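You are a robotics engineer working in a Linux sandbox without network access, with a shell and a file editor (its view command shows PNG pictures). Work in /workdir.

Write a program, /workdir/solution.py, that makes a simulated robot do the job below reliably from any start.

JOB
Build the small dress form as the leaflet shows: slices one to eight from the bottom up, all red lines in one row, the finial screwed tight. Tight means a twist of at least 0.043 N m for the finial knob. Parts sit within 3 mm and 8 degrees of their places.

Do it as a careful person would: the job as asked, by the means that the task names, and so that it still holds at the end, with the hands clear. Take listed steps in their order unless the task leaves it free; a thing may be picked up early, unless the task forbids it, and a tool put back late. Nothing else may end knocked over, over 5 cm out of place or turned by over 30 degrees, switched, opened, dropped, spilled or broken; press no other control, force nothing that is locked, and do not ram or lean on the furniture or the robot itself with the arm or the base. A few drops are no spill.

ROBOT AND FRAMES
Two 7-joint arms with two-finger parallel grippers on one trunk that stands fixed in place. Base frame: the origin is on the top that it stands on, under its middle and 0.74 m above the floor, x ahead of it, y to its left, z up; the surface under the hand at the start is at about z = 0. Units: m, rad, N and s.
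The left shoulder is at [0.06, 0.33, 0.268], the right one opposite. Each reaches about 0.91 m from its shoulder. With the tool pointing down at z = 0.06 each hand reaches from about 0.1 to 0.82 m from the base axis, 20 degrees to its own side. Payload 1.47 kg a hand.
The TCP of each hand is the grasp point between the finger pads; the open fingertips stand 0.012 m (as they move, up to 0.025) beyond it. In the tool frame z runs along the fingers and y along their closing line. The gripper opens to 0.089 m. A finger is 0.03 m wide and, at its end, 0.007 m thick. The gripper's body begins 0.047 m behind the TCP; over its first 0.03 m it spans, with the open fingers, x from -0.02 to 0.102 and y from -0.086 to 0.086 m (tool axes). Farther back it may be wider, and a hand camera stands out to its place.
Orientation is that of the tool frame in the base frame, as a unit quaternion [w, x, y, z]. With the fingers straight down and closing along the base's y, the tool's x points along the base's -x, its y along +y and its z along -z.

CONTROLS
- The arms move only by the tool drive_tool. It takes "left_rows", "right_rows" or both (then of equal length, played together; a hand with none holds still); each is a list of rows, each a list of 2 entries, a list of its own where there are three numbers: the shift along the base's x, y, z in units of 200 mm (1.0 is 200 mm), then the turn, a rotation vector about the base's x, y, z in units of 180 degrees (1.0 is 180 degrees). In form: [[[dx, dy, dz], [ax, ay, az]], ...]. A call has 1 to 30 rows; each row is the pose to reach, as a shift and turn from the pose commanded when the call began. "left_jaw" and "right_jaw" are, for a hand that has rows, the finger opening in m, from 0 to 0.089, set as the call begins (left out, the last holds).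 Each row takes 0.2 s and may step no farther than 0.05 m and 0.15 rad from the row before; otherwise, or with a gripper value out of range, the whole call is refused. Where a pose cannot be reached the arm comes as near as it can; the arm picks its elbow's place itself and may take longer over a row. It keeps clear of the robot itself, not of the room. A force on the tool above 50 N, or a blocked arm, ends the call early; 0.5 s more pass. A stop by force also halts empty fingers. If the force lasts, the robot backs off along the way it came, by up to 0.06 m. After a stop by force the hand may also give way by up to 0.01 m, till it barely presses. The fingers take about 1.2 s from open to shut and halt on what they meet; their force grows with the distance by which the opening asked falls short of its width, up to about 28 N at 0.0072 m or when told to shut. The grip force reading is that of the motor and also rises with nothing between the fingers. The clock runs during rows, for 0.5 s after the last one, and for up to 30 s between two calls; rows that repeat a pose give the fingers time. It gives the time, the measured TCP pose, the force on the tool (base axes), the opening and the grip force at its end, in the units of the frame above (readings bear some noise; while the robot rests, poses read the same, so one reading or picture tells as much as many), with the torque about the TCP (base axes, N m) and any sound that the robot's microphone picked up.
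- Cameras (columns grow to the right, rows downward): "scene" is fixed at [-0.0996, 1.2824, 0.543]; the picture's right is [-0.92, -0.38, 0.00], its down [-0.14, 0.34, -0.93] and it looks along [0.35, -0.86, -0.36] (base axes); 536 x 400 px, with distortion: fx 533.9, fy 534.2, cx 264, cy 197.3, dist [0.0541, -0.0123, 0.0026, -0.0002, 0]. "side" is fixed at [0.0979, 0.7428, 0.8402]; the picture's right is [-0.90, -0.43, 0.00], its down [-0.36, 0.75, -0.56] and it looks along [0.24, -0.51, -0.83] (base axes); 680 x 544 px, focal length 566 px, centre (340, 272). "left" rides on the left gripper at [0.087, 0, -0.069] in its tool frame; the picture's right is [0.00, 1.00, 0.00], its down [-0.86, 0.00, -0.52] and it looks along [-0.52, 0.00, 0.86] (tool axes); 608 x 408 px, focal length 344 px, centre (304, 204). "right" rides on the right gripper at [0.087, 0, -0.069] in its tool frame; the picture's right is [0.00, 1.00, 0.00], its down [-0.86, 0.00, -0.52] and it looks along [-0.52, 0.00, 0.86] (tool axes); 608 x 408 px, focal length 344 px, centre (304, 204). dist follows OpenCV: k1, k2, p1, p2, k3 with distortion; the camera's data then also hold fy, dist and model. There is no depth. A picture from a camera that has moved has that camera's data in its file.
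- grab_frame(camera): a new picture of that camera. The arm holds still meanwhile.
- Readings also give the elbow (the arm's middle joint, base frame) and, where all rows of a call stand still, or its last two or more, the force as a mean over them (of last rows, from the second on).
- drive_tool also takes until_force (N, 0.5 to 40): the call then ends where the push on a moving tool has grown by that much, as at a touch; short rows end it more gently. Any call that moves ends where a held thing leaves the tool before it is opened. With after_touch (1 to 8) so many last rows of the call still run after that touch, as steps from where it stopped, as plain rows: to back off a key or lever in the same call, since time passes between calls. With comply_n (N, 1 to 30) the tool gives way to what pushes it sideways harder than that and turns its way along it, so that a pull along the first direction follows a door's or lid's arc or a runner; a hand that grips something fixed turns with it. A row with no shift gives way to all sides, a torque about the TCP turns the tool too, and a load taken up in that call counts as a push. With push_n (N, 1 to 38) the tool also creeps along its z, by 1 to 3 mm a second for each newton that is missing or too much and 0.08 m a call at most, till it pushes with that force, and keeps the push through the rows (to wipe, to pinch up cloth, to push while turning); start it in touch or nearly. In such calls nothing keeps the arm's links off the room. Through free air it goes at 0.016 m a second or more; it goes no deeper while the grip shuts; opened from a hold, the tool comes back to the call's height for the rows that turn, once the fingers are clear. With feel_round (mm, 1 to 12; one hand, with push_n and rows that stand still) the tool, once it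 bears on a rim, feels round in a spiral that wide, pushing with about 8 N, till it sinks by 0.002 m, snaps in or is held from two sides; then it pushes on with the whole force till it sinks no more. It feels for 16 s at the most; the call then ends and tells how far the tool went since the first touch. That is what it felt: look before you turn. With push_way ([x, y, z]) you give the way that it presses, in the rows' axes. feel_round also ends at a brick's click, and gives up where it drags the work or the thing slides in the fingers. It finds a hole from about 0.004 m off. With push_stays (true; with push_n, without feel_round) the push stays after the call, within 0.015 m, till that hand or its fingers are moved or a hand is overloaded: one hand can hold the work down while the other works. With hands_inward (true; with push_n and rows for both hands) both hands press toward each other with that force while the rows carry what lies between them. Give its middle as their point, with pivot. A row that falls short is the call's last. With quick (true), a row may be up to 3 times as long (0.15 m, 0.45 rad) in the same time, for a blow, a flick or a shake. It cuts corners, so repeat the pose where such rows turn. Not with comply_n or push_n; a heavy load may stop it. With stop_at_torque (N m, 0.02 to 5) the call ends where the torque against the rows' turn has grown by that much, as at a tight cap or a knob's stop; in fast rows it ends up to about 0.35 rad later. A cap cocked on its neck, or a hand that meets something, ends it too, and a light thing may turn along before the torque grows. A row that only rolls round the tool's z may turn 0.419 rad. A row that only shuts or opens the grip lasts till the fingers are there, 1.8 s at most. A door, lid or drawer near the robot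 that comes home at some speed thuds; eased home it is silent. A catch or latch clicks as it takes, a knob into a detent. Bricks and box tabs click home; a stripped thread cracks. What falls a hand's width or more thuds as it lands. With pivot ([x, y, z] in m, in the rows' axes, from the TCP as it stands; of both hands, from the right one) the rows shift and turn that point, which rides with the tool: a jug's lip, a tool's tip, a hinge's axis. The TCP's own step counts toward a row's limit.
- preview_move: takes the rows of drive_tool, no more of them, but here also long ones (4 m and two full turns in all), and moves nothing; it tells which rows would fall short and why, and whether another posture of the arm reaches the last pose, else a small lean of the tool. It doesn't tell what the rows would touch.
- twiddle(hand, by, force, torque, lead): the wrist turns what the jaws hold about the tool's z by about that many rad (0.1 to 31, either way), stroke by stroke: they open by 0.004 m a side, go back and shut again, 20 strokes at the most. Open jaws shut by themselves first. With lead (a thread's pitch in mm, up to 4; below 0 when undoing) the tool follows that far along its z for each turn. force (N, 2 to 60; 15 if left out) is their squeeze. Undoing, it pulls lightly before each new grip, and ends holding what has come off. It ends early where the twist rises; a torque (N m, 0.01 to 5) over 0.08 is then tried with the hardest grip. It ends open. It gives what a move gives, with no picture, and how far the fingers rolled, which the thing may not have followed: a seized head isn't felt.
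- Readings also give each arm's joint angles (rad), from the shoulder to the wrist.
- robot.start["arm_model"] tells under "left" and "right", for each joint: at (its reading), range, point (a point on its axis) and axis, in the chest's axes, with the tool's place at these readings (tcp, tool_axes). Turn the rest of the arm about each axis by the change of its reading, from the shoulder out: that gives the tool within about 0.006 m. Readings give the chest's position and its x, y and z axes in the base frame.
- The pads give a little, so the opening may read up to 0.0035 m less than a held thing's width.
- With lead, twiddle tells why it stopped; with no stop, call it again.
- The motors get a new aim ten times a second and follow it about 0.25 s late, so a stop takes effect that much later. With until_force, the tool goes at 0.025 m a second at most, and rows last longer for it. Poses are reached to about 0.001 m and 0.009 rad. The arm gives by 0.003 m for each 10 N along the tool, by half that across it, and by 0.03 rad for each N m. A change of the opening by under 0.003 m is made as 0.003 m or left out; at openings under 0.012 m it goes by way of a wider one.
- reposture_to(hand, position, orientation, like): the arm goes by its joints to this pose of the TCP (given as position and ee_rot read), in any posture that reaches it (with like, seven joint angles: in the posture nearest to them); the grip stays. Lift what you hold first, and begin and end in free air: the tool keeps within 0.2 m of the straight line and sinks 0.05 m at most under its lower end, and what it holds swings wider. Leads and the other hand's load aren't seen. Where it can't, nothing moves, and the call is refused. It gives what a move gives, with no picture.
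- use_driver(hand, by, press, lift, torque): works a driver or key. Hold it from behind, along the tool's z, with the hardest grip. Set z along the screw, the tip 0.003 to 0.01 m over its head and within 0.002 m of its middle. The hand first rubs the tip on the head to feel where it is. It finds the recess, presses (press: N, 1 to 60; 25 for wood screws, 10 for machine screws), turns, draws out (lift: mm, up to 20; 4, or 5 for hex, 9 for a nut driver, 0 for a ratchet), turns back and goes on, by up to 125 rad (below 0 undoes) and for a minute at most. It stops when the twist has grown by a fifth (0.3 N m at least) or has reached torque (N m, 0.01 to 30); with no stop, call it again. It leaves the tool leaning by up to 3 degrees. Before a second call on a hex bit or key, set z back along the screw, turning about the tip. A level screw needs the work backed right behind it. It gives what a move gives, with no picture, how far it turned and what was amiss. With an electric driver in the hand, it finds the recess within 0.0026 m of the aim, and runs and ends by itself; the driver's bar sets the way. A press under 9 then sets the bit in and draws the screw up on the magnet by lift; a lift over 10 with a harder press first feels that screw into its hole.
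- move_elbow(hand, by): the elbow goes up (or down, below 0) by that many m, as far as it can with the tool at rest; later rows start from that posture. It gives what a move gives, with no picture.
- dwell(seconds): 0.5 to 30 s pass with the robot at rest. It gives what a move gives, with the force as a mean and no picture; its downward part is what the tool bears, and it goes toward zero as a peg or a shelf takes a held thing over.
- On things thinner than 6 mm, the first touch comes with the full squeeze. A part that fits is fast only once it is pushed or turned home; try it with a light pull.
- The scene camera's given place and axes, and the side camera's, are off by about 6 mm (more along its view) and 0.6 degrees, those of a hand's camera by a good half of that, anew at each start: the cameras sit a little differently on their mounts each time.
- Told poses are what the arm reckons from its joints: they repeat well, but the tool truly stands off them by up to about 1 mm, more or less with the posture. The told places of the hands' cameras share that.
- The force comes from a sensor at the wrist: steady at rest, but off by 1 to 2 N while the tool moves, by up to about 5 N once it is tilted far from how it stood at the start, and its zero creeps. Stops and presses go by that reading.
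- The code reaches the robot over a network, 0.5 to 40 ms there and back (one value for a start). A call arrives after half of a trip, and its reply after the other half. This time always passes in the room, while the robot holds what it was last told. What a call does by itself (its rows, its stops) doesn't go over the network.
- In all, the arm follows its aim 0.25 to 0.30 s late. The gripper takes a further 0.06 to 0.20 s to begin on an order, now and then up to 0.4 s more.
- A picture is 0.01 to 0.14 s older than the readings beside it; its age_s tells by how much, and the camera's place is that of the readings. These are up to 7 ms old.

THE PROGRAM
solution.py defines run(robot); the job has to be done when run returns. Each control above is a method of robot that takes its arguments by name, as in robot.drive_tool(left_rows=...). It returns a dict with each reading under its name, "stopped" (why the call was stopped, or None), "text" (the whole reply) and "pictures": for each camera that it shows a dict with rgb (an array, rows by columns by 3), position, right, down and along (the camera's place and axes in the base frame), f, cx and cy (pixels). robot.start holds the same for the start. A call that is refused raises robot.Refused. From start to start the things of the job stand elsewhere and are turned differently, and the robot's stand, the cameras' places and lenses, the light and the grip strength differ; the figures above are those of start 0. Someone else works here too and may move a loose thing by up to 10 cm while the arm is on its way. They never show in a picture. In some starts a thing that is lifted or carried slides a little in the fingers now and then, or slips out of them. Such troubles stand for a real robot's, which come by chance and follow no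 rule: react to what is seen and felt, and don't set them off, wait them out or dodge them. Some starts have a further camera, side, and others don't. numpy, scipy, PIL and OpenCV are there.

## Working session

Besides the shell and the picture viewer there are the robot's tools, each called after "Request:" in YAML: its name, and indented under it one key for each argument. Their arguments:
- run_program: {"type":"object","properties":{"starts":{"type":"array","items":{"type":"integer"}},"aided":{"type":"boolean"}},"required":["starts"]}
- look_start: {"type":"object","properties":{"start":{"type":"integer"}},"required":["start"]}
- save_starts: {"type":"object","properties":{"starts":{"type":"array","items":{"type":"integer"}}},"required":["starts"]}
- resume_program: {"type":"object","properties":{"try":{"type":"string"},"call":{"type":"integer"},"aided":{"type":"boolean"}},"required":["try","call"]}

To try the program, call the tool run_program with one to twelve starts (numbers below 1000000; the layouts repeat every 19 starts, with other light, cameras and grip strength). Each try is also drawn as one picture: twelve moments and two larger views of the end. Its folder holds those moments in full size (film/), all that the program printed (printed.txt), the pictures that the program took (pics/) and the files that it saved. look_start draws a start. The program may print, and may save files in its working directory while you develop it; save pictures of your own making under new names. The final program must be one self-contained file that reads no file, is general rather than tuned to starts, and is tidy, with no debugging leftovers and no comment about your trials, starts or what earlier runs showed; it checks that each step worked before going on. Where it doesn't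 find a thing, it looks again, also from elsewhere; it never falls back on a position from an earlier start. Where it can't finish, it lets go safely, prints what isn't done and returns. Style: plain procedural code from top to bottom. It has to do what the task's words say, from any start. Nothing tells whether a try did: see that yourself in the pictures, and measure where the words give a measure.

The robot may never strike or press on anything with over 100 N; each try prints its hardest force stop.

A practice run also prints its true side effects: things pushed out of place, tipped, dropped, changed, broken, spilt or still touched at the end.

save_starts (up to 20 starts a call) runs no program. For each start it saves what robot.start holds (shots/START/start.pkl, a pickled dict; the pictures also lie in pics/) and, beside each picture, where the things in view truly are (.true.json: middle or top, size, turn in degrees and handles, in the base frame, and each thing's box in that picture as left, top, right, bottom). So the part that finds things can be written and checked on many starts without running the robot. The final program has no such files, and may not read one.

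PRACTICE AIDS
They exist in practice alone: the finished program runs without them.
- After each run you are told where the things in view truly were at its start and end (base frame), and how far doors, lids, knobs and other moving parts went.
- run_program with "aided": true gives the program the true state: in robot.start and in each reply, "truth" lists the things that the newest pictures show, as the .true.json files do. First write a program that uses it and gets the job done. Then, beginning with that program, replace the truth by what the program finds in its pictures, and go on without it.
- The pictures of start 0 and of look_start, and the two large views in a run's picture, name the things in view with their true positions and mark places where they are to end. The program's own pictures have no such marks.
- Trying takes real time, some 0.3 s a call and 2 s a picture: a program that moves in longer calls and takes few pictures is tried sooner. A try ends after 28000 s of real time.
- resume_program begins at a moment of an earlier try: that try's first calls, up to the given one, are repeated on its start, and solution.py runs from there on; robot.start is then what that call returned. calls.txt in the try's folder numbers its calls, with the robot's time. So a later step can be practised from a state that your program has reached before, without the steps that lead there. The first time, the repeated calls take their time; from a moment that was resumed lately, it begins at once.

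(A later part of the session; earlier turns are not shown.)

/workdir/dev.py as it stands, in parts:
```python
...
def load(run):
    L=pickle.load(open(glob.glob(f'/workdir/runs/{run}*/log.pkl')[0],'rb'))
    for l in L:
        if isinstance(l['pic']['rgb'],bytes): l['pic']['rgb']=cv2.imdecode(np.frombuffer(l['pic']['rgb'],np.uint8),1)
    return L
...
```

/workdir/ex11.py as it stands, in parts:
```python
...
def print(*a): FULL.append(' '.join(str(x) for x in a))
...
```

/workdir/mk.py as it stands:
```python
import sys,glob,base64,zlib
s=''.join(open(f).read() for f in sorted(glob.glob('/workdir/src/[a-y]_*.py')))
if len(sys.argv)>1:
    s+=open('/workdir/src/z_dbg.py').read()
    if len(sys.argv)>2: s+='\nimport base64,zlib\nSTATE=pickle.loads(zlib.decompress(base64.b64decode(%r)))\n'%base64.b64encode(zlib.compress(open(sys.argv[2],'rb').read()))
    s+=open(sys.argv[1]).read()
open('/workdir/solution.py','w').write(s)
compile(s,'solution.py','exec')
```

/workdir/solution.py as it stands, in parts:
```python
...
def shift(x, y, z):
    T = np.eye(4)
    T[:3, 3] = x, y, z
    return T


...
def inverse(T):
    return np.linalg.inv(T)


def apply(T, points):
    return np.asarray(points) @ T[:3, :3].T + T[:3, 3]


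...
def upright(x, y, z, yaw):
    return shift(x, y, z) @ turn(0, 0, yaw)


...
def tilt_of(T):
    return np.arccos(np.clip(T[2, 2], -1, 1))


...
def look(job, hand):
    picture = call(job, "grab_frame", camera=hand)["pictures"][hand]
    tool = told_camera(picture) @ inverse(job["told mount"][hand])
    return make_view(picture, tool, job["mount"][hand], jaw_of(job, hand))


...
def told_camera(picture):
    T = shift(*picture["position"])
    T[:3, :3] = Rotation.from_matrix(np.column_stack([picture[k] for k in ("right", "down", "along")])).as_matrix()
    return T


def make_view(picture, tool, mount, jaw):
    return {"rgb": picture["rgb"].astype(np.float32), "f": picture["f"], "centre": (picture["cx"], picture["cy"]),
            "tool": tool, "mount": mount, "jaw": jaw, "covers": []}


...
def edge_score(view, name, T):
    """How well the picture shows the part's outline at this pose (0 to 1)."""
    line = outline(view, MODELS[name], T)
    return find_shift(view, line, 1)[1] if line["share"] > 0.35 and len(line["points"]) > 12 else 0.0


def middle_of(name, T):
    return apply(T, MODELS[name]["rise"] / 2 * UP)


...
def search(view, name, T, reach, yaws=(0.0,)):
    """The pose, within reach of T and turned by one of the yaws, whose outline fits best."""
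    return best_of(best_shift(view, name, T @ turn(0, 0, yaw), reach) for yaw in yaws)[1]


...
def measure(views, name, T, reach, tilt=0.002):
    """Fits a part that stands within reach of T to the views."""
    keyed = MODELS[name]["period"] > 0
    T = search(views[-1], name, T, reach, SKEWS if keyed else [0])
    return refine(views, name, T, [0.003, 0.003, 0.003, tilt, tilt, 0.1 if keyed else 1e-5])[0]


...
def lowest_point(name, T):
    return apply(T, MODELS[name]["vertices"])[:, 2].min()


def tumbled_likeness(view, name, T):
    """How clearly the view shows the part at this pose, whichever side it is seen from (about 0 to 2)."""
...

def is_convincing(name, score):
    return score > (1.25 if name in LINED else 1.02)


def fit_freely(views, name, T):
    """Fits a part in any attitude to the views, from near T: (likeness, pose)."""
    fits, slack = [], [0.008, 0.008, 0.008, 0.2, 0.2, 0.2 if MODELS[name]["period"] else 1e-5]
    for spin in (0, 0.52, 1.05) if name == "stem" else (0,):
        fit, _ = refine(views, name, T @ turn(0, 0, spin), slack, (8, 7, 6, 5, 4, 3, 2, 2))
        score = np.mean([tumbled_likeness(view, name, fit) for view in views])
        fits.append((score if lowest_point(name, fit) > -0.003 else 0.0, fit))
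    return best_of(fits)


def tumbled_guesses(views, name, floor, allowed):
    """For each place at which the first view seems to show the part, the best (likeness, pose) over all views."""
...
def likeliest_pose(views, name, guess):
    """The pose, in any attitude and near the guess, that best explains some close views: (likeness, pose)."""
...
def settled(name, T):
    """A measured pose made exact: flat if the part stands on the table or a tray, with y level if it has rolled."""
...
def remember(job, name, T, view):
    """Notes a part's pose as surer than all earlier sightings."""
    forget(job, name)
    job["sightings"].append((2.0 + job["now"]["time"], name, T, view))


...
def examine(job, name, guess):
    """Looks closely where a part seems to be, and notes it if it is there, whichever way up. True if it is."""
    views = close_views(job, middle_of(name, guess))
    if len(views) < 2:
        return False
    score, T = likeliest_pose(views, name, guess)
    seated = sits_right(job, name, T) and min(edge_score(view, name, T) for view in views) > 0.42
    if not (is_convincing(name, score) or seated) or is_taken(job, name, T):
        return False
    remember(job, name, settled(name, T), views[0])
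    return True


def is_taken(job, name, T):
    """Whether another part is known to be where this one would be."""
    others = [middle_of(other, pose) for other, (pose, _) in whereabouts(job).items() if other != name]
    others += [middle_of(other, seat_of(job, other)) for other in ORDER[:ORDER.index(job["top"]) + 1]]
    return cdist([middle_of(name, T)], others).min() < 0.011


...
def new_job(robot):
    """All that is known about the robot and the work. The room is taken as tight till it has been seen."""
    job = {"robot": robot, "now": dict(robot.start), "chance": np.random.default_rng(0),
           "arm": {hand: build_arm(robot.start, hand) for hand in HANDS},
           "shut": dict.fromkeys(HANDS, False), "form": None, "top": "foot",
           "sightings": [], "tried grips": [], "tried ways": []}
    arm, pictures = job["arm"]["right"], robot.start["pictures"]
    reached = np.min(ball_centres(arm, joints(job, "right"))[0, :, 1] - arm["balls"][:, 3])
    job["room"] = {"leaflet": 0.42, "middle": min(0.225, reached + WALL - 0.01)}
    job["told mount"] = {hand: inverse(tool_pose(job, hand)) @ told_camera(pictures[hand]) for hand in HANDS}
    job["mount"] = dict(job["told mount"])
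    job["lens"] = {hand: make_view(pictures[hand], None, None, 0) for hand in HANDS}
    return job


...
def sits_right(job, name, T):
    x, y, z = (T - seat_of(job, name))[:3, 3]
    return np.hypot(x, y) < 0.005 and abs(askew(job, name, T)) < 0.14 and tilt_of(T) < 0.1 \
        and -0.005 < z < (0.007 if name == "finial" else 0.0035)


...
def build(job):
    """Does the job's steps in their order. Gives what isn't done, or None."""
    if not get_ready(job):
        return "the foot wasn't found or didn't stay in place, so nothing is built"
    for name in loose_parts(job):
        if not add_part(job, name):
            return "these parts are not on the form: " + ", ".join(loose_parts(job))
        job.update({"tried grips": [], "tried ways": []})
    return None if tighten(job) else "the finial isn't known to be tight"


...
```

View /tmp/seen.png

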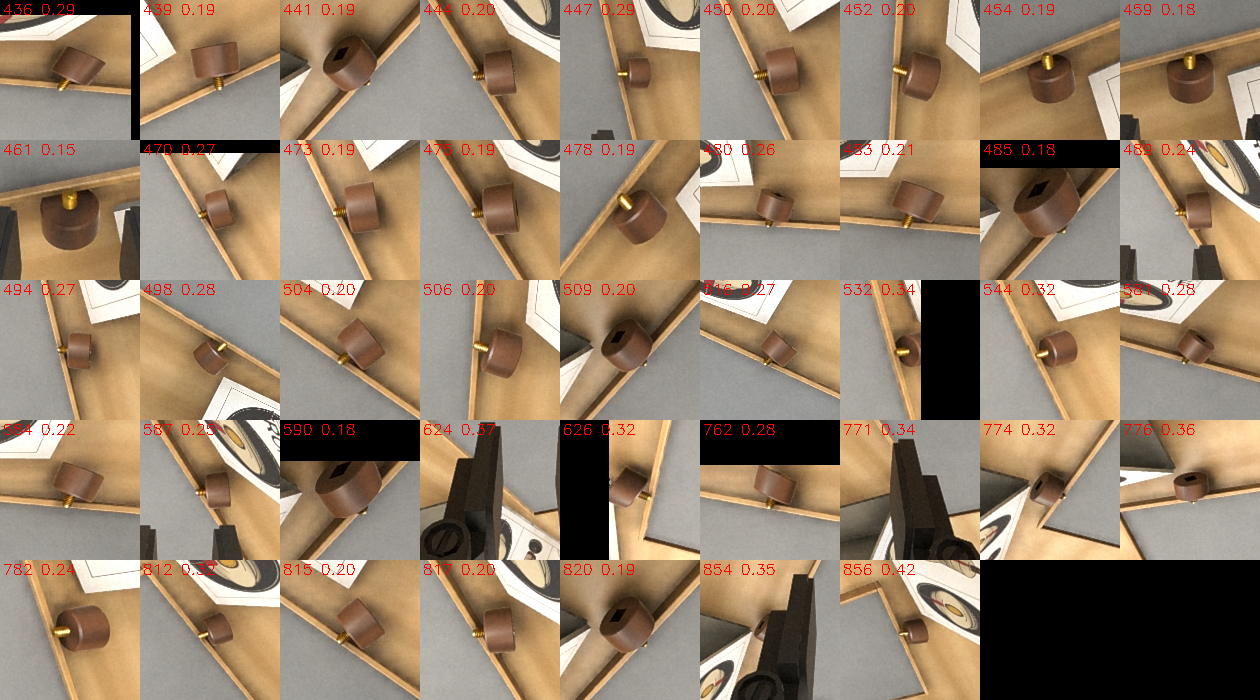

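```bash
cd /workdir && sed -n 440,490p runs/074_start222/calls.txt | tr '\n' ';' ; echo; sed -n 1460,1688p solution.py; python3 - <<'E'
import cv2,numpy as np,glob
fs=[f for n in (454,459,461,463,464,465,466,467,470) for f in glob.glob('/workdir/runs/074_start222/pics/%d_*.png'%n)]
print(fs)
ims=[cv2.imread(f) for f in fs][:4]
while len(ims)<4: ims.append(np.zeros_like(ims[0]))
cv2.imwrite('/tmp/g.png',np.vstack([np.hstack(ims[:2]),np.hstack(ims[2:4])]))
E
```

```text
440 593.6 s reposture_to;441 595.3 s reposture_to;442 595.3 s grab_frame;443 602.7 s drive_tool;444 604.7 s reposture_to;445 605.5 s drive_tool;446 607.5 s reposture_to;447 607.5 s grab_frame;448 611.5 s reposture_to;449 613.1 s reposture_to;450 616.0 s reposture_to;451 616.0 s grab_frame;452 621.6 s reposture_to;453 623.8 s reposture_to;454 624.6 s drive_tool;455 626.4 s reposture_to;456 626.4 s grab_frame;457 628.1 s reposture_to;458 628.1 s grab_frame;459 629.0 s reposture_to;460 632.0 s reposture_to;461 632.0 s grab_frame;462 639.0 s reposture_to;463 640.6 s drive_tool;464 641.5 s drive_tool;465 643.8 s reposture_to;466 643.8 s grab_frame;467 646.5 s reposture_to;468 646.5 s grab_frame;469 650.9 s reposture_to;470 652.4 s reposture_to;471 652.4 s grab_frame;472 654.3 s drive_tool;473 657.4 s reposture_to;474 657.4 s grab_frame;475 659.2 s reposture_to;476 662.0 s reposture_to;477 662.0 s grab_frame;478 663.5 s reposture_to;479 665.0 s reposture_to;480 665.0 s grab_frame;481 667.2 s drive_tool;482 669.3 s reposture_to;483 669.3 s grab_frame;484 671.3 s reposture_to;485 672.5 s reposture_to;486 672.5 s grab_frame;487 674.0 s reposture_to;488 677.1 s reposture_to;489 678.1 s reposture_to;490 678.1 s grab_frame;
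    """For each tool pose, a drawback that grows each time that this hand has tried it at this step of the job."""
    earlier = [tool for who, tool in job["tried grips"] if who == hand]
    return sum(0.02 * (np.abs(tools - tool).max((1, 2)) < 0.1) for tool in earlier)


def choose_grip(job, hand, name, leans, to_seat):
    """The hand's best grip on a part as (tool in the part's frame, width, posture above it), or None."""
    T, view = whereabouts(job)[name]
    grips = tumbled_grips(name, T) if is_tumbled(name, T) else upright_grips(name, leans)
    if not grips:
        return None
    options, widths, drawbacks = (np.array(column) for column in zip(*grips))
    tools = T @ options
    Q, gaps = postures(job, hand, np.stack([tools @ shift(0, 0, -0.07), tools], 1), "table")
    if to_seat:
        served = options if MODELS[name]["period"] else options[:1]
        strokes = [seat_stroke(name, seat_of(job, name) @ spin, inverse(G))
                   for G in served for spin in seat_turns(name)]
        gaps = np.minimum(gaps, postures(job, hand, strokes, "form")[1].reshape(len(served), -1).max(1))
    if is_tumbled(name, T) or not MODELS[name]["period"]:
        drawbacks = drawbacks + [1.5 * crowding(view, name, T, G, width)
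                                 + 0.03 * len(in_the_way(job, name, T @ G, width)) for G, width, _ in grips]
    merit = np.minimum(gaps, 0.015) - drawbacks - 0.0005 * np.abs(Q[:, 6]) - tried(job, hand, tools)
    best = first_reachable(job, hand, Q, merit, gaps > 0)
    return None if best is None else (options[best], widths[best], Q[best])


def plan_grip(job, name):
    """The hand and grip for a part, and whether that grip also serves to set it on the form."""
    T = whereabouts(job)[name][0]
    kinds = [(LEANS, False)] if is_tumbled(name, T) else [((0,), True), ((0,), False), (LEANS, False)]
    ways = [(hand, *kind) for kind in kinds for hand in hands_near(job, T[1, 3])]
    earlier = [way for where, way in job["tried ways"] if np.linalg.norm(where - T[:3, 3]) < 0.05]
    for hand, leans, to_seat in sorted(ways, key=lambda way: earlier.count(way) // 2):
        park(job, other_hand(hand))
        grip = choose_grip(job, hand, name, leans, to_seat)
        if grip is not None:
            job["tried ways"].append((T[:3, 3], (hand, leans, to_seat)))
            return hand, grip, to_seat
    return None, None, False


# ---------------------------------------------------------------- taking a part and putting it down

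def back_off(job, hand, distance=0.06):
    return glide(job, hand, tool_pose(job, hand) @ shift(0, 0, -distance), 0.015)


def holding(job, hand, width):
    return abs(jaw_of(job, hand) - width) < 0.003


def is_loaded(job, hand):
    return job["shut"][hand] and jaw_of(job, hand) > 0.004


def let_go(job, hand):
    set_jaw(job, hand, jaw_of(job, hand) + 0.012)
    back_off(job, hand)


def grasp(job, hand, name, T, G, width, posture):
    """Measures a part from close by and shuts the fingers on it. Gives its pose in the tool's frame, or None."""
    set_jaw(job, hand, width + 0.012)
    job["tried grips"].append((hand, T @ G))
    if not travel(job, hand, T @ G @ shift(0, 0, -0.07), posture):
        return None
    forget(job, name)
    views, flat = [look(job, hand)], tilt_of(T) < 0.2 and T[2, 3] < 0.012
    T = measure(views, name, T, 0.012, 0.01 if flat else 0.05)
    if not (likeness(views[0], name, T) if flat else edge_score(views[0], name, T) > 0.38):
        back_off(job, hand, 0.03)
        return None
    glide(job, hand, settled(name, T) @ G @ shift(0, 0, -0.03), 0.012, until_force=6)
    views.append(look(job, hand))
    T = measure(views, name, T, 0.003, 0.05)
    if edge_score(views[1], name, T) > 0.35:
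        T = settled(name, T)
        if not glide(job, hand, T @ G, 0.005, until_force=6) and is_tumbled(name, T):    # a finger is on a tray's rim
            back_off(job, hand, 0.002)
        elif (T @ G - tool_pose(job, hand))[2, 3] > 0.0005:    # too low: the fingertips reach out as they shut
            glide(job, hand, T @ G)
        if np.linalg.norm((T @ G - tool_pose(job, hand))[:3, 3]) < (0.0115 if is_tumbled(name, T) else 0.0025):
            set_jaw(job, hand, 0)
            if holding(job, hand, width):
                return inverse(tool_pose(job, hand)) @ T
            set_jaw(job, hand, width + 0.012)
    back_off(job, hand)
    return None


def lower(job, hand, goal, force):
    """Sinks slowly to just under goal, or till the tool meets something. Gives the height left above goal."""
    rows = rows_to(job, hand, shift(0, 0, -0.003) @ goal, 0.001)
    across, spin = rows[-1]
    early = np.minimum(1, np.arange(1, len(rows) + 1) / 3)
    rows = [([*across[:2] * part, move[2]], spin * part) for (move, _), part in zip(rows, early)]
    drive(job, hand, rows, until_force=force)
    return (tool_pose(job, hand) - goal)[2, 3]


def free_spots(job, hand, name):
    """A few bare places, well within the hand's reach, that have room for the part; the best first."""
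    room, step = job["room"], 0.0025
    grid = np.stack(np.mgrid[0.05:0.6:step, room["middle"] - 0.55:room["middle"] + 0.45:step, 0.004:0.005], 3)[:, :, 0]
    spots = grid.reshape(-1, 3)
    away = cdist(spots[:, :2], [job["arm"][hand]["point"][0, :2], job["arm"][other_hand(hand)]["point"][0, :2],
                                (0.05, 0), job["form"][:2, 3], whereabouts(job)[name][0][:2, 3]])
    aside = spots[:, 1] - room["middle"]
    handy = np.all(away[:, :4] > [0.22, 0.22, 0.16, 0.15], axis=1) & (away[:, 0] < 0.55)
    handy &= (aside < 0.37) & (aside > -0.48) & (spots[:, 0] < room["leaflet"] + 0.08)
    handy &= (spots[:, 0] < room["leaflet"] - 0.05) | (np.abs(aside) > 0.33)
    park(job, other_hand(hand))
    for wanted in (handy & (away[:, 4] < 0.28), handy):
        for view in views_over(job, hand, spots[wanted][::97], 0.33):
            bare = (roughness(view, grid) < 0.04).astype(np.uint8)
            space = cv2.distanceTransform(bare, cv2.DIST_L2, 5).ravel() * step
            space *= wanted & (np.linalg.norm(spots - camera_of(view)[:3, 3], axis=1) < 0.4)
            fit = np.flatnonzero(space > max(MODELS[name]["radius"] + 0.007, 0.035))
            fit = fit[np.argsort(0.1 * np.abs(away[fit, 0] - 0.36) - np.minimum(space[fit], 0.06))]
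            if len(fit):
                return list(spots[fit[::len(fit) // 5 + 1], :2])
    return []


def can_be_righted(job, hand, name, poses):
    """For poses of a part on its side that differ only in their bearing, whether the hand reaches its best grip."""
    lying = [settled(name, T) for T in poses]
    G = min(tumbled_grips(name, lying[0]), key=lambda grip: grip[2])[0]
    return postures(job, hand, [[T @ G @ shift(0, 0, -0.07), T @ G] for T in lying], "table")[1] > 0.005


def put_down(job, hand, name, held, T, places):
    """Sets the held part down as upright as it can: at one of these places, or else back at T, where it lay.

    Gives the part's pose, or None.
    """
    pose = righted(name, T, inverse(held), jaw_of(job, hand))
    for (x, y), room in [(place, 0.005) for place in places] + [(T[:2, 3], -0.003)]:
        poses = level_poses([(x, y, 0)], np.arange(12) * np.pi / 6) @ pose
        tools = poses @ inverse(held)
        strokes = np.stack([shift(0, 0, 0.06) @ tools, tools, tools @ shift(0, 0, -0.06)], 1)
        Q, gaps = postures(job, hand, strokes, "table")
        merit = np.minimum(gaps, 0.03) - 0.001 * np.abs(Q - joints(job, hand)).max(1)
        if name not in LINED and 1 < tilt_of(pose) < 2:
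            merit += 0.03 * can_be_righted(job, hand, name, poses)
        best = first_reachable(job, hand, Q, merit, gaps > room)
        if best is not None and travel(job, hand, strokes[best, 0], Q[best]):
            glide(job, hand, shift(0, 0, 0.016) @ tools[best], 0.012, until_force=6)
            if is_loaded(job, hand):
                lower(job, hand, tools[best], 4)
            if is_loaded(job, hand):
                let_go(job, hand)
                return shift(0, 0, TRAY / 2) @ poses[best]
        if not is_loaded(job, hand):
            break
    return None


def unload(job, hand):
    """If the hand still holds something, lowers it straight down till it touches and lets go."""
    if is_loaded(job, hand):
        tool = tool_pose(job, hand)
        glide(job, hand, shift(0, 0, 0.02 - tool[2, 3]) @ tool, 0.01, until_force=4)
        set_jaw(job, hand, jaw_of(job, hand) + 0.012)
        glide(job, hand, shift(0, 0, 0.06) @ tool_pose(job, hand), 0.015)


def plan_meeting(job, giver, name, held):
    """Where the other hand can take an upturned part by its pegs: (its pose, giver's posture, grip), or None."""
    taker = other_hand(giver)
    grips = [grip for grip in upright_grips(name, (0,)) if grip[2] == 0]
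    toward = np.pi / 2 * (1 if taker == "left" else -1)
    low, high = [0.2, -0.15, 0.16, toward - 1, 1, 0], [0.42, 0.15, 0.38, toward + 1, 1.8, 6.3]
    poses = np.array([upright(x, y, z, bearing) @ turn(0, slope, 0) @ turn(0, 0, spin)
                      for x, y, z, bearing, slope, spin in job["chance"].uniform(low, high, (200, 6))])
    poses = poses[np.linalg.norm((poses - job["form"])[:, :2, 3], axis=1) > 0.14]
    gives = np.stack([poses @ inverse(held), poses @ inverse(held) @ shift(0, 0, -0.06)], 1)
    Q, gaps = level_postures(job, giver, gives, "table")
    merit = np.minimum(gaps, 0.025) - 0.001 * np.abs(Q - joints(job, giver)).sum(1)
    for k in np.argsort(-merit)[:min(40, np.sum(gaps > 0.01))]:
        met = supposing(job, giver, Q[k])
        tools = np.array([poses[k] @ G for G, _, _ in grips])
        P, room = level_postures(met, taker, np.stack([tools @ shift(0, 0, -0.07), tools], 1), "hand")
        best = first_reachable(met, taker, P, room, room > 0.008)
        if best is not None and gaps[k] > 0.01 and route(job, giver, joints(job, giver), Q[k]):
            return poses[k], Q[k], (*grips[best][:2], P[best])
    return None


def hand_over(job, giver, name, held):
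    """Passes an upturned part to the other hand. Gives the hand that then holds it, and its pose in that hand."""
    for _ in range(3):
        plan = plan_meeting(job, giver, name, held) if is_loaded(job, giver) else None
        if plan and travel(job, giver, plan[0] @ inverse(held), plan[1]) and is_loaded(job, giver):
            taken = grasp(job, other_hand(giver), name, tool_pose(job, giver) @ held, *plan[2])
            if taken is not None:
                let_go(job, giver)
                park(job, giver)
                return other_hand(giver), taken
            park(job, other_hand(giver))
    return giver, held


# ---------------------------------------------------------------- setting a part on the form

def pose_in_hand(view, name, held):
    """The held part's pose in the tool's frame as this view shows it, or None if it isn't there."""
    T = search(view, name, view["tool"] @ held, 0.005, np.radians([0, -4, 4, -8, 8, -12, 12]) if name in LINED else [0])
    T, _ = refine([view], name, T, [0.003, 0.003, 0.002, 0.03, 0.03, 0.1 if name in LINED else 1e-5])
    return inverse(view["tool"]) @ T if edge_score(view, name, T) > 0.4 else None


def askew(job, name, T):
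    """How far a part's red line is turned from the foot's."""
    return wrap(yaw_of(T) - yaw_of(job["form"])) if name in LINED else 0.0


def aim_on_top(job, view, name):
    """The pose at which the part is to go on, measured from the form's top; None if the top isn't there."""
    top = job["top"]
    T = measure([view], top, seat_of(job, top), 0.01)
    if edge_score(view, top, T) < 0.36:
        return None
    off = (T - seat_of(job, top))[:2, 3]
    if np.linalg.norm(off) > 0.004:
        job["form"] = shift(*off, 0) @ job["form"]
    return upright(*T[:2, 3], SEATS[name], yaw_of(job["form"]) + askew(job, top, T))

['/workdir/runs/074_start222/pics/454_right.png', '/workdir/runs/074_start222/pics/459_right.png', '/workdir/runs/074_start222/pics/461_right.png', '/workdir/runs/074_start222/pics/470_right.png']
```

View /tmp/g.png

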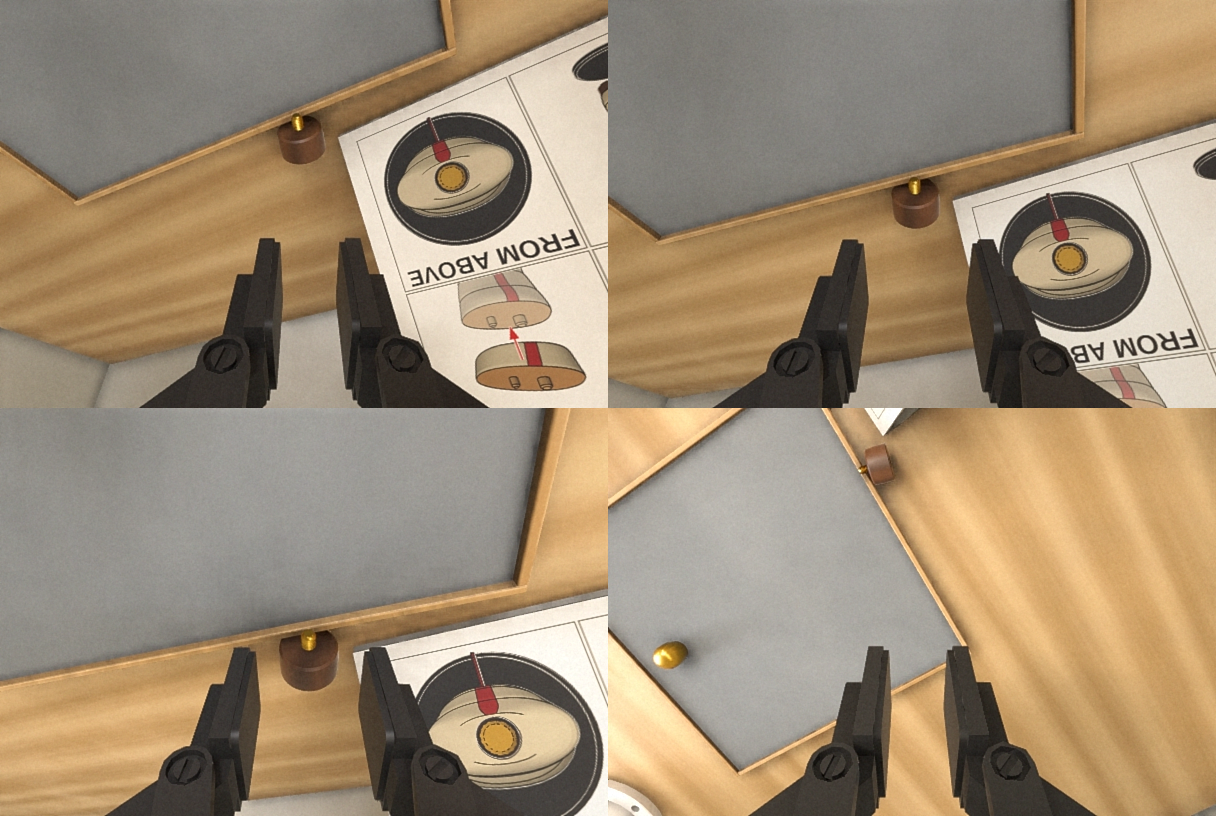

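```bash
cd /workdir && grep -n "^def " solution.py | sed -n 1,110p | awk -F'def ' '{print $2}' | tr '\n' ' ' | cut -c1-4200; echo; python3 - <<'E'
import re
s=open('/workdir/solution.py').read()
for n in ('make_view','look','told_camera','camera_of','is_convincing','likeness','measure','best_of','fit_freely'):
    m=re.search(r'^def %s\(.*?(?=^\S|\Z)'%n, s.replace('\ndef ','\n\x00def ').replace('\x00','') , re.S|re.M)
    i=s.index('def %s('%n); j=s.index('\n\n\n',i)
    print(s[i:j]);print()
E
sed -n 456,470p runs/074_start222/calls.txt; ls runs/074_start222/ ; ls runs/074_start222/pics | sort -n | awk -F_ '$1>430 && $1<512' | grep png | tr '\n' ' '
```

```text
shift(x, y, z): turn(x, y, z): inverse(T): apply(T, points): rotvec(T): wrap(angle, period=2 * np.pi): unit(v): upright(x, y, z, yaw): pointing_down(x, y, z, yaw, lean=0.0): yaw_of(T): tilt_of(T): fingertip(width): ball_row(a, b, radius): pedestal_balls(): build_arm(start, hand): link_frames(arm, Q): tool_poses(arm, Q): ball_centres(arm, Q): elbow_up(arm, goals, swivel): solve_joints(arm, goals, Q): ball_gaps(centres, radii, others): form_balls(job, snug=False): clearances(job, hand, Q, near=None): other_hand(hand): joints(job, hand): call(job, control, **arguments): tool_pose(job, hand): jaw_of(job, hand): drive(job, hand, rows, **options): rows_to(job, hand, goal, stride): glide(job, hand, goal, stride=0.025, **options): set_jaw(job, hand, width): stroke_postures(job, hand, strokes, Q, near): postures(job, hand, strokes, near=None): level_postures(job, hand, strokes, near): supposing(job, hand, Q): is_free(job, hand, a, b, at_a=0.02, at_b=0.02): waypoints(job, hand, start, end): route(job, hand, start, end): first_reachable(job, hand, Q, merit, valid): narrow_room(job, hand): swing(job, hand, posture, goal=None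, splits=2): travel(job, hand, goal, posture=None): park(job, hand): look(job, hand): oval(z, half_length, front, back, power=2.27, count=64): turned(profile, x=0.0, count=32): square_peg(bottom, top, half): round_pegs(z): solid(pieces, rise, period, red=(), red_width=0.0, holes=(), mark=None, faces=()): marking(x, y, z, ink, colour, anchor=(0, 0, 0)): digit(k, x, y): red_line(near, far): dots(places, radii, z, height, colour): slice_rings(k): slice_body(k): hole(radius): slice_model(k): told_camera(picture): make_view(picture, tool, mount, jaw): camera_of(view): project(view, points, T=np.eye(4)): cast(view, pixel, z): pixels(image, places): hull_of(places): depth_inside(hull, places): finger_covers(view): in_sight(view, places, margin=3.0): outline(view, model, T, spacing=3.0): edge_profiles(view, line, reach): find_edges(view, line, reach): edge_maps(view): outline_scores(view, line, moves): find_shift(view, line, reach): twist(step): edge_terms(view, model, T, reach): refine(views, name, T, slack, reaches=(6, 5, 4, 3, 2, 2), mount_slack=(1e-7,) * 6): mark_shades(view, mark, poses): mark_score(view, mark, poses): edge_score(view, name, T): middle_of(name, T): best_shift(view, name, T, reach): best_of(scored): search(view, name, T, reach, yaws=(0.0,)): dark_spots(view, channel, size, z, sign=1): level_poses(places, yaws): measure(views, name, T, reach, tilt=0.002): slice_guesses(view, names, place): outline_guess(view, name, place): is_material(name, shade): figure(view, name, T): likeness(view, name, T): recognise(view, names, floor, allowed): roughness(view, points): covered_by(view, name, T): attitudes(step, spins): resting_poses(view, name, anchor, places, floor, turns): face_guesses(view, name, floor, allowed): blob_guesses(view, name, floor, allowed): lowest_point(name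, T): tumbled_likeness(view, name, T): is_convincing(name, score): fit_freely(views, name, T): tumbled_guesses(views, name, floor, allowed): likeliest_pose(views, name, guess): is_tumbled(name, T): is_upturned(name, T): settled(name, T): fixed_balls(job, snug=False): on_open_table(job, places): 

def make_view(picture, tool, mount, jaw):
    return {"rgb": picture["rgb"].astype(np.float32), "f": picture["f"], "centre": (picture["cx"], picture["cy"]),
            "tool": tool, "mount": mount, "jaw": jaw, "covers": []}

def look(job, hand):
    picture = call(job, "grab_frame", camera=hand)["pictures"][hand]
    tool = told_camera(picture) @ inverse(job["told mount"][hand])
    return make_view(picture, tool, job["mount"][hand], jaw_of(job, hand))

def told_camera(picture):
    T = shift(*picture["position"])
    T[:3, :3] = Rotation.from_matrix(np.column_stack([picture[k] for k in ("right", "down", "along")])).as_matrix()
    return T

def camera_of(view):
    return view["tool"] @ view["mount"]

def is_convincing(name, score):
    return score > (1.25 if name in LINED else 1.02)

def likeness(view, name, T):
    """How clearly the view shows this loose part at this pose: 1 to 2, or 0 if it doesn't."""
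    signs = [mark_score(view, MODELS[name]["mark"], T[None])[0]] if MODELS[name]["mark"] else []
    if name not in SLICES and not (name == "plate" and signs[0] > 0.88):
        signs.insert(0, figure(view, name, T))
    edge = edge_score(view, name, T)
    if edge < 0.42 or signs[0] < 0.6 or signs[-1] < 0.45 or edge + np.mean(signs) < (1.25 if name == "stem" else 1.33):
        return 0.0
    return edge + np.mean(signs) - 0.1 * (name == "stem")

def measure(views, name, T, reach, tilt=0.002):
    """Fits a part that stands within reach of T to the views."""
    keyed = MODELS[name]["period"] > 0
    T = search(views[-1], name, T, reach, SKEWS if keyed else [0])
    return refine(views, name, T, [0.003, 0.003, 0.003, tilt, tilt, 0.1 if keyed else 1e-5])[0]

def best_of(scored):
    return max(scored, key=lambda entry: entry[0])

def fit_freely(views, name, T):
    """Fits a part in any attitude to the views, from near T: (likeness, pose)."""
    fits, slack = [], [0.008, 0.008, 0.008, 0.2, 0.2, 0.2 if MODELS[name]["period"] else 1e-5]
    for spin in (0, 0.52, 1.05) if name == "stem" else (0,):
        fit, _ = refine(views, name, T @ turn(0, 0, spin), slack, (8, 7, 6, 5, 4, 3, 2, 2))
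        score = np.mean([tumbled_likeness(view, name, fit) for view in views])
        fits.append((score if lowest_point(name, fit) > -0.003 else 0.0, fit))
    return best_of(fits)

456 626.4 s grab_frame
457 628.1 s reposture_to
458 628.1 s grab_frame
459 629.0 s reposture_to
460 632.0 s reposture_to
461 632.0 s grab_frame
462 639.0 s reposture_to
463 640.6 s drive_tool
464 641.5 s drive_tool
465 643.8 s reposture_to
466 643.8 s grab_frame
467 646.5 s reposture_to
468 646.5 s grab_frame
469 650.9 s reposture_to
470 652.4 s reposture_to
calls.txt
film
film.png
pics
printed.txt
solution.py
436_right.png 439_right.png 441_right.png 444_right.png 447_right.png 450_right.png 452_right.png 454_right.png 456_right.png 459_right.png 461_right.png 470_right.png 473_right.png 475_right.png 478_right.png 480_right.png 483_right.png 485_right.png 489_right.png 494_right.png 498_left.png 504_right.png 506_right.png 509_right.png 
```

```bash
cd /workdir && cat > /tmp/rep.py <<'E'
import sys, json, numpy as np, glob
sys.path.insert(0,'/workdir')
from PIL import Image
import solution as S
from multiprocessing import Pool
d='runs/074_start222/pics/'
M=np.eye(4); M[:3,3]=[0.087,0,-0.069]
M[:3,:3]=S.Rotation.from_matrix(np.column_stack([[0,1,0],[-0.857,0,-0.515],[-0.515,0,0.857]])).as_matrix()
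def view(n,jaw=0.02):
    f=glob.glob(d+'%d_*.png'%n)[0]; j=json.load(open(f[:-4]+'.json')); j['rgb']=np.array(Image.open(f).convert('RGB'))
    return S.make_view(j,S.told_camera(j)@S.inverse(M),M,jaw)
name='neck block'
def one(ns):
    vs=[view(n) for n in ns]; out=[]
    g=S.tumbled_guesses(vs[:1],name,0.003,lambda p: np.hypot(*(p-[0.512,-0.215,0])[:,:2].T)<0.04)
    out.append('%s guesses %s'%(ns,[(round(s,2),np.round(S.middle_of(name,T),3),round(S.tilt_of(T),2)) for s,T in g]))
    if g:
        s,T=S.likeliest_pose(vs,name,g[0][1])
        out.append('   best %.2f %s tilt %.2f low %.4f'%(s,np.round(S.middle_of(name,T),4),S.tilt_of(T),S.lowest_point(name,T)))
        out.append('   edge %s like %s'%([round(S.edge_score(v,name,T),2) for v in vs],[round(S.tumbled_likeness(v,name,T),2) for v in vs]))
        T=S.settled(name,T)
        a,b=view(459,0.038),view(461,0.038)
        T1=S.measure([a],name,T,0.012,0.05); T2=S.measure([a,b],name,T1,0.003,0.05)
        out.append('   grasp edges %.2f %.2f'%(S.edge_score(a,name,T1),S.edge_score(b,name,T2)))
    return '\n'.join(out)
with Pool(6) as p:
    for r in p.imap(one,[(439,441,444),(450,452,454),(473,475,478),(504,506,509),(584,587,590),(815,817,820)]): print(r)
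for n in (459,461): v=view(n); print(n,np.round(v['tool'],3))
E
time python3 /tmp/rep.py; python3 - <<'E'
s=open('/workdir/solution.py').read()
for n in ('clearances','tumbled_likeness','narrow_room','glide','drive'):
    i=s.index('def %s('%n); j=s.index('\n\n\n',i)
    print(s[i:j]);print()
E
grep -n "" runs/074_start222/calls.txt | sed -n 465,530p | cut -d: -f2 | tr '\n' ';'
```

```text
(439, 441, 444) guesses [(np.float64(1.07), array([ 0.515, -0.219,  0.019]), np.float64(2.08)), (np.float64(1.05), array([ 0.516, -0.222,  0.017]), np.float64(2.6))]
   best 0.92 [ 0.5152 -0.2193  0.0134] tilt 1.63 low 0.0004
   edge [np.float32(0.52), np.float32(0.55), np.float32(0.47)] like [np.float64(0.98), np.float64(1.1), np.float32(0.67)]
   grasp edges 0.62 0.58
(450, 452, 454) guesses [(np.float64(0.96), array([ 0.517, -0.22 ,  0.017]), np.float64(2.59))]
   best 1.09 [ 0.5161 -0.218   0.0123] tilt 1.52 low -0.0009
   edge [np.float32(0.44), np.float32(0.46), np.float32(0.59)] like [np.float64(0.81), np.float64(1.06), np.float64(1.4)]
   grasp edges 0.62 0.57
(473, 475, 478) guesses [(np.float64(0.94), array([ 0.519, -0.218,  0.018]), np.float64(1.78))]
   best 0.97 [ 0.5172 -0.2169  0.0132] tilt 1.61 low 0.0004
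   edge [np.float32(0.52), np.float32(0.54), np.float32(0.52)] like [np.float64(0.86), np.float64(0.8), np.float64(1.24)]
   grasp edges 0.62 0.58
(504, 506, 509) guesses [(np.float64(0.95), array([ 0.519, -0.218,  0.013]), np.float64(1.73))]
   best 0.93 [ 0.5164 -0.2169  0.0136] tilt 1.55 low 0.0006
   edge [np.float32(0.46), np.float32(0.45), np.float32(0.48)] like [np.float64(0.87), np.float64(1.02), np.float64(0.91)]
   grasp edges 0.62 0.57
(584, 587, 590) guesses [(np.float64(0.96), array([ 0.516, -0.216,  0.011]), np.float64(0.09)), (np.float64(0.89), array([ 0.517, -0.218,  0.014]), np.float64(0.54))]
   best 0.94 [ 0.5165 -0.2172  0.0141] tilt 1.66 low 0.0010
   edge [np.float32(0.48), np.float32(0.44), np.float32(0.6)] like [np.float64(0.93), np.float32(0.64), np.float64(1.25)]
   grasp edges 0.59 0.57
(815, 817, 820) guesses [(np.float64(1.03), array([ 0.517, -0.216,  0.019]), np.float64(1.21))]
   best 0.85 [ 0.5162 -0.2176  0.0132] tilt 1.62 low 0.0004
   edge [np.float32(0.45), np.float32(0.48), np.float32(0.54)] like [np.float64(0.84), np.float32(0.68), np.float64(1.04)]
   grasp edges 0.61 0.58
459 [[-0.885  0.405  0.229  0.488]
 [ 0.39   0.914 -0.108 -0.206]
 [-0.253 -0.006 -0.968  0.099]
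 [ 0.     0.     0.     1.   ]]
461 [[-0.892  0.368  0.263  0.496]
 [ 0.353  0.93  -0.105 -0.211]
 [-0.283 -0.001 -0.959  0.058]
 [ 0.     0.     0.     1.   ]]
def clearances(job, hand, Q, near=None):
    """For each posture, how far the arm stays from itself, from each thing of the room and from the form.

    At work near the "table", the "form" or the other "hand", the fingers and their load are left out.
    """
    arm, room, other = job["arm"][hand], job["room"], job["arm"][other_hand(hand)]
    keep = ~arm["tip"] if near else slice(None)
    centres, radii, link = ball_centres(arm, Q)[:, keep], arm["balls"][keep, 3], arm["link"][keep]
    inner, outer = link <= 2, link >= 5
    apart = np.linalg.norm(centres[:, inner, None] - centres[:, None, outer], axis=3)
    own = (apart - radii[inner, None] - radii[outer]).min((1, 2))
    centres, radii, link = centres[:, link > 1], radii[link > 1], link[link > 1]
    robot = np.column_stack([ball_centres(other, joints(job, other_hand(hand)))[0], other["balls"][:, 3]])
    x, y, z = centres.transpose(2, 0, 1)
    ahead, aside = room["leaflet"] - x, y - room["middle"]
    leaflet = np.maximum.reduce([0.81 * ahead + 0.59 * z, ahead, np.abs(aside) - 0.27])
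    cloth = np.maximum(0.45 - aside, z - 0.13)
    shelf = np.maximum(ahead - 0.11, 0.635 - z)
    walls = np.array([aside + WALL, ahead + 0.21, leaflet, cloth, shelf, z - (0.005 if near else 0.04)])
    links = link < (7 if near == "form" else 8)
    robot = robot[~other["tip"]] if near in ("form", "hand") else robot
    return np.column_stack([own - 0.008, *(walls - radii).min(2), ball_gaps(centres, radii, robot) - 0.015,
                            ball_gaps(centres, radii, pedestal_balls()),
                            ball_gaps(centres[:, links], radii[links], form_balls(job, near == "table"))])

def tumbled_likeness(view, name, T):
    """How clearly the view shows the part at this pose, whichever side it is seen from (about 0 to 2)."""
    sight = unit(apply(inverse(T), camera_of(view)[:3, 3]))[2]
    face = MODELS[name]["faces"][int(sight < 0)]
    mark = mark_score(view, face, T[None])[0] if face and abs(sight) > 0.4 else 0.6
    if name in LINED:
        return edge_score(view, name, T) + mark
    return edge_score(view, name, T) + max(figure(view, name, T) + (mark - 0.6) / 3, mark - 0.4)    # a face may shine

def narrow_room(job, hand):
    """The arm has met something: takes the leaflet, the shelf and the wall behind to be as near as that shows."""
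    while job["room"]["leaflet"] > 0.41 and clearances(job, hand, joints(job, hand)).min() > 0:
        job["room"]["leaflet"] -= 0.005

def glide(job, hand, goal, stride=0.025, **options):
    """A short straight move. True if the hand arrived."""
    reply = drive(job, hand, rows_to(job, hand, goal, stride), **options)
    return not reply["stopped"] and np.linalg.norm((goal - tool_pose(job, hand))[:3, 3]) < 0.004

def drive(job, hand, rows, **options):
    """Plays rows of (shift, rotation vector), both taken from where the hand is now."""
    rows = [[(np.asarray(move) / 0.2).tolist(), (np.asarray(spin) / np.pi).tolist()] for move, spin in rows]
    return call(job, "drive_tool", **{hand + "_rows": rows}, **options)

465 643.8 s reposture_to;466 643.8 s grab_frame;467 646.5 s reposture_to;468 646.5 s grab_frame;469 650.9 s reposture_to;470 652.4 s reposture_to;471 652.4 s grab_frame;472 654.3 s drive_tool;473 657.4 s reposture_to;474 657.4 s grab_frame;475 659.2 s reposture_to;476 662.0 s reposture_to;477 662.0 s grab_frame;478 663.5 s reposture_to;479 665.0 s reposture_to;480 665.0 s grab_frame;481 667.2 s drive_tool;482 669.3 s reposture_to;483 669.3 s grab_frame;484 671.3 s reposture_to;485 672.5 s reposture_to;486 672.5 s grab_frame;487 674.0 s reposture_to;488 677.1 s reposture_to;489 678.1 s reposture_to;490 678.1 s grab_frame;491 689.6 s reposture_to;492 691.7 s reposture_to;493 691.7 s grab_frame;494 695.4 s reposture_to;495 695.4 s grab_frame;496 699.5 s reposture_to;497 700.2 s drive_tool;498 702.1 s reposture_to;499 702.1 s grab_frame;500 704.1 s reposture_to;501 704.1 s grab_frame;502 708.8 s reposture_to;503 710.0 s reposture_to;504 710.0 s grab_frame;505 714.8 s reposture_to;506 714.8 s grab_frame;507 717.9 s reposture_to;508 720.9 s reposture_to;509 721.6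 s drive_tool;510 723.3 s reposture_to;511 723.3 s grab_frame;512 726.5 s reposture_to;513 727.6 s reposture_to;514 727.6 s grab_frame;515 729.0 s reposture_to;516 730.0 s reposture_to;517 730.0 s grab_frame;518 735.1 s drive_tool;519 738.5 s reposture_to;520 739.9 s reposture_to;521 739.9 s grab_frame;522 743.7 s reposture_to;523 743.7 s grab_frame;524 745.4 s reposture_to;525 745.4 s grab_frame;526 749.9 s reposture_to;527 752.8 s reposture_to;528 752.8 s grab_frame;529 757.0 s reposture_to;530 757.0 s grab_frame;real	0m33.823s
user	1m3.680s
sys	0m0.369s
```

```bash
cd /workdir && python3 - <<'E'
import glob
def sub(a,b):
    hits=[f for f in glob.glob('src/*.py') if a in open(f).read()]
    assert len(hits)==1,(a,hits)
    s=open(hits[0]).read(); assert s.count(a)==1; open(hits[0],'w').write(s.replace(a,b))
sub('''    seated = sits_right(job, name, T) and min(edge_score(view, name, T) for view in views) > 0.42
    if not (is_convincing(name, score) or seated) or is_taken(job, name, T):
        return False
    remember(job, name, settled(name, T), views[0])
    return True
''','''    outlined = min(edge_score(view, name, T) for view in views) > 0.42
    likely = outlined and (sits_right(job, name, T) or is_seen_again(job, name, score, T))
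    if not (is_convincing(name, score) or likely) or is_taken(job, name, T):
        return False
    remember(job, name, settled(name, T), views[0])
    return True


def is_seen_again(job, name, score, T):
    """Notes a faint sighting, as of a part in shadow. True, three times at most, if it bears out an earlier one."""
    if not is_convincing(name, score + 0.2):
        return False
    place = middle_of(name, T)
    earlier = sum(np.linalg.norm(place - other) < 0.005 for other in job["faint sightings"])
    job["faint sightings"].append(place)
    return 1 <= earlier <= 3
''')
sub('''"sightings": [], "tried grips": [], "tried ways": []}''','''"sightings": [], "faint sightings": [], "tried grips": [], "tried ways": []}''')
sub('''job.update({"tried grips": [], "tried ways": []})''','''job.update({"faint sightings": [], "tried grips": [], "tried ways": []})''')
E
python3 mk.py && awk 'length>120' solution.py; diff old/solution_074.py solution.py | grep -c '^[<>]'; nproc
cat > /tmp/rep2.py <<'E'
import sys, json, numpy as np, glob, os
os.environ['OMP_NUM_THREADS']='1'
sys.path.insert(0,'/workdir')
from PIL import Image
import solution as S
from multiprocessing import Pool
d='runs/074_start222/pics/'
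M=np.eye(4); M[:3,3]=[0.087,0,-0.069]
M[:3,:3]=S.Rotation.from_matrix(np.column_stack([[0,1,0],[-0.857,0,-0.515],[-0.515,0,0.857]])).as_matrix()
def view(n,jaw=0.02):
    f=glob.glob(d+'%d_*.png'%n)[0]; j=json.load(open(f[:-4]+'.json')); j['rgb']=np.array(Image.open(f).convert('RGB'))
    return S.make_view(j,S.told_camera(j)@S.inverse(M),M,jaw)
ns=sorted(int(os.path.basename(f).split('_')[0]) for f in glob.glob(d+'*.png'))
ns=[n for n in ns if n>435]
aims={n:np.array([S.apply(S.told_camera(json.load(open(glob.glob(d+'%d_*.json'%n)[0])))@S.inverse(M),[0.02,0,b]) for b in (0.11,0.17,0.24)]) for n in ns}
groups=[];i=0
while i<len(ns)-1:
    D=S.cdist(aims[ns[i]],aims[ns[i+1]])
    if D.min()<0.006:
        p=aims[ns[i]][D.min(1).argmin()]; g=ns[i:i+2]
        if i+2<len(ns) and S.cdist([p],aims[ns[i+2]]).min()<0.006: g=ns[i:i+3]
        groups.append((g,p)); i+=len(g)
    else: i+=1
print(len(groups))
name='neck block'
def one(a):
    g,p=a; vs=[view(n) for n in g]
    guess=S.upright(*p,0); guess=S.shift(*(p-S.middle_of(name,guess)))@guess
    s,T=S.likeliest_pose(vs,name,guess)
    return g,s,T,min(S.edge_score(v,name,T) for v in vs)
job={"faint sightings":[]}
with Pool(os.cpu_count()) as p:
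    for g,s,T,e in p.imap(one,groups):
        print(g,'score %.2f edge %.2f'%(s,e),np.round(S.middle_of(name,T),3),'old',bool(S.is_convincing(name,s)),'new',bool(e>0.42 and S.is_seen_again(job,name,s,T)),flush=True)
E
timeout 100 python3 /tmp/rep2.py
```

```text
19
2
53
[439, 441, 444] score 0.92 edge 0.47 [ 0.515 -0.219  0.013] old False new False
[450, 452, 454] score 1.08 edge 0.44 [ 0.516 -0.218  0.012] old True new True
[473, 475, 478] score 0.96 edge 0.48 [ 0.517 -0.217  0.013] old False new True
[483, 485, 489] score 0.75 edge 0.31 [ 0.521 -0.148  0.016] old False new False
[504, 506, 509] score 0.93 edge 0.44 [ 0.517 -0.218  0.014] old False new True
[522, 526, 529] score 0.54 edge 0.23 [ 0.086 -0.263  0.026] old False new False
[532, 535, 539] score 0.59 edge 0.15 [ 0.345 -0.03   0.017] old False new False
[549, 551, 554] score 0.53 edge 0.18 [0.257 0.098 0.014] old False new False
[561, 564, 567] score 0.70 edge 0.21 [-0.018 -0.302  0.013] old False new False
[572, 574, 576] score 0.55 edge 0.22 [ 0.246 -0.123  0.016] old False new False
[584, 587, 590] score 0.69 edge 0.28 [ 0.52  -0.15   0.014] old False new False
[598, 601, 603] score 0.79 edge 0.24 [-0.02  -0.301  0.013] old False new False
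[608, 611, 614] score 0.56 edge 0.25 [0.241 0.099 0.024] old False new False
[622, 624, 626] score 0.70 edge 0.22 [ 0.375 -0.386  0.014] old False new False
[632, 635, 637] score 0.53 edge 0.29 [0.335 0.46  0.02 ] old False new False
[648, 651, 653] score 0.69 edge 0.28 [0.274 0.457 0.024] old False new False
[656, 658, 660] score 0.67 edge 0.21 [0.242 0.545 0.015] old False new False
[663, 665, 667] score -0.10 edge 0.10 [0.496 0.524 0.017] old False new False
[671, 674, 676] score 0.56 edge 0.28 [0.335 0.469 0.021] old False new False
[680, 682, 684] score 0.61 edge 0.20 [0.242 0.544 0.023] old False new False
[687, 690, 692] score 0.71 edge 0.14 [0.117 0.276 0.013] old False new False
[698, 702, 705] score 0.60 edge 0.16 [-0.02   0.304  0.016] old False new False
[713, 716, 719] score 0.47 edge 0.21 [ 0.346 -0.116  0.023] old False new False
[724, 726, 728] score -0.08 edge 0.08 [ 0.207 -0.069  0.017] old False new False
[736, 739, 741] score -0.10 edge 0.09 [0.04  0.197 0.019] old False new False
[749, 751, 753] score 0.51 edge 0.26 [0.484 0.246 0.016] old False new False
```

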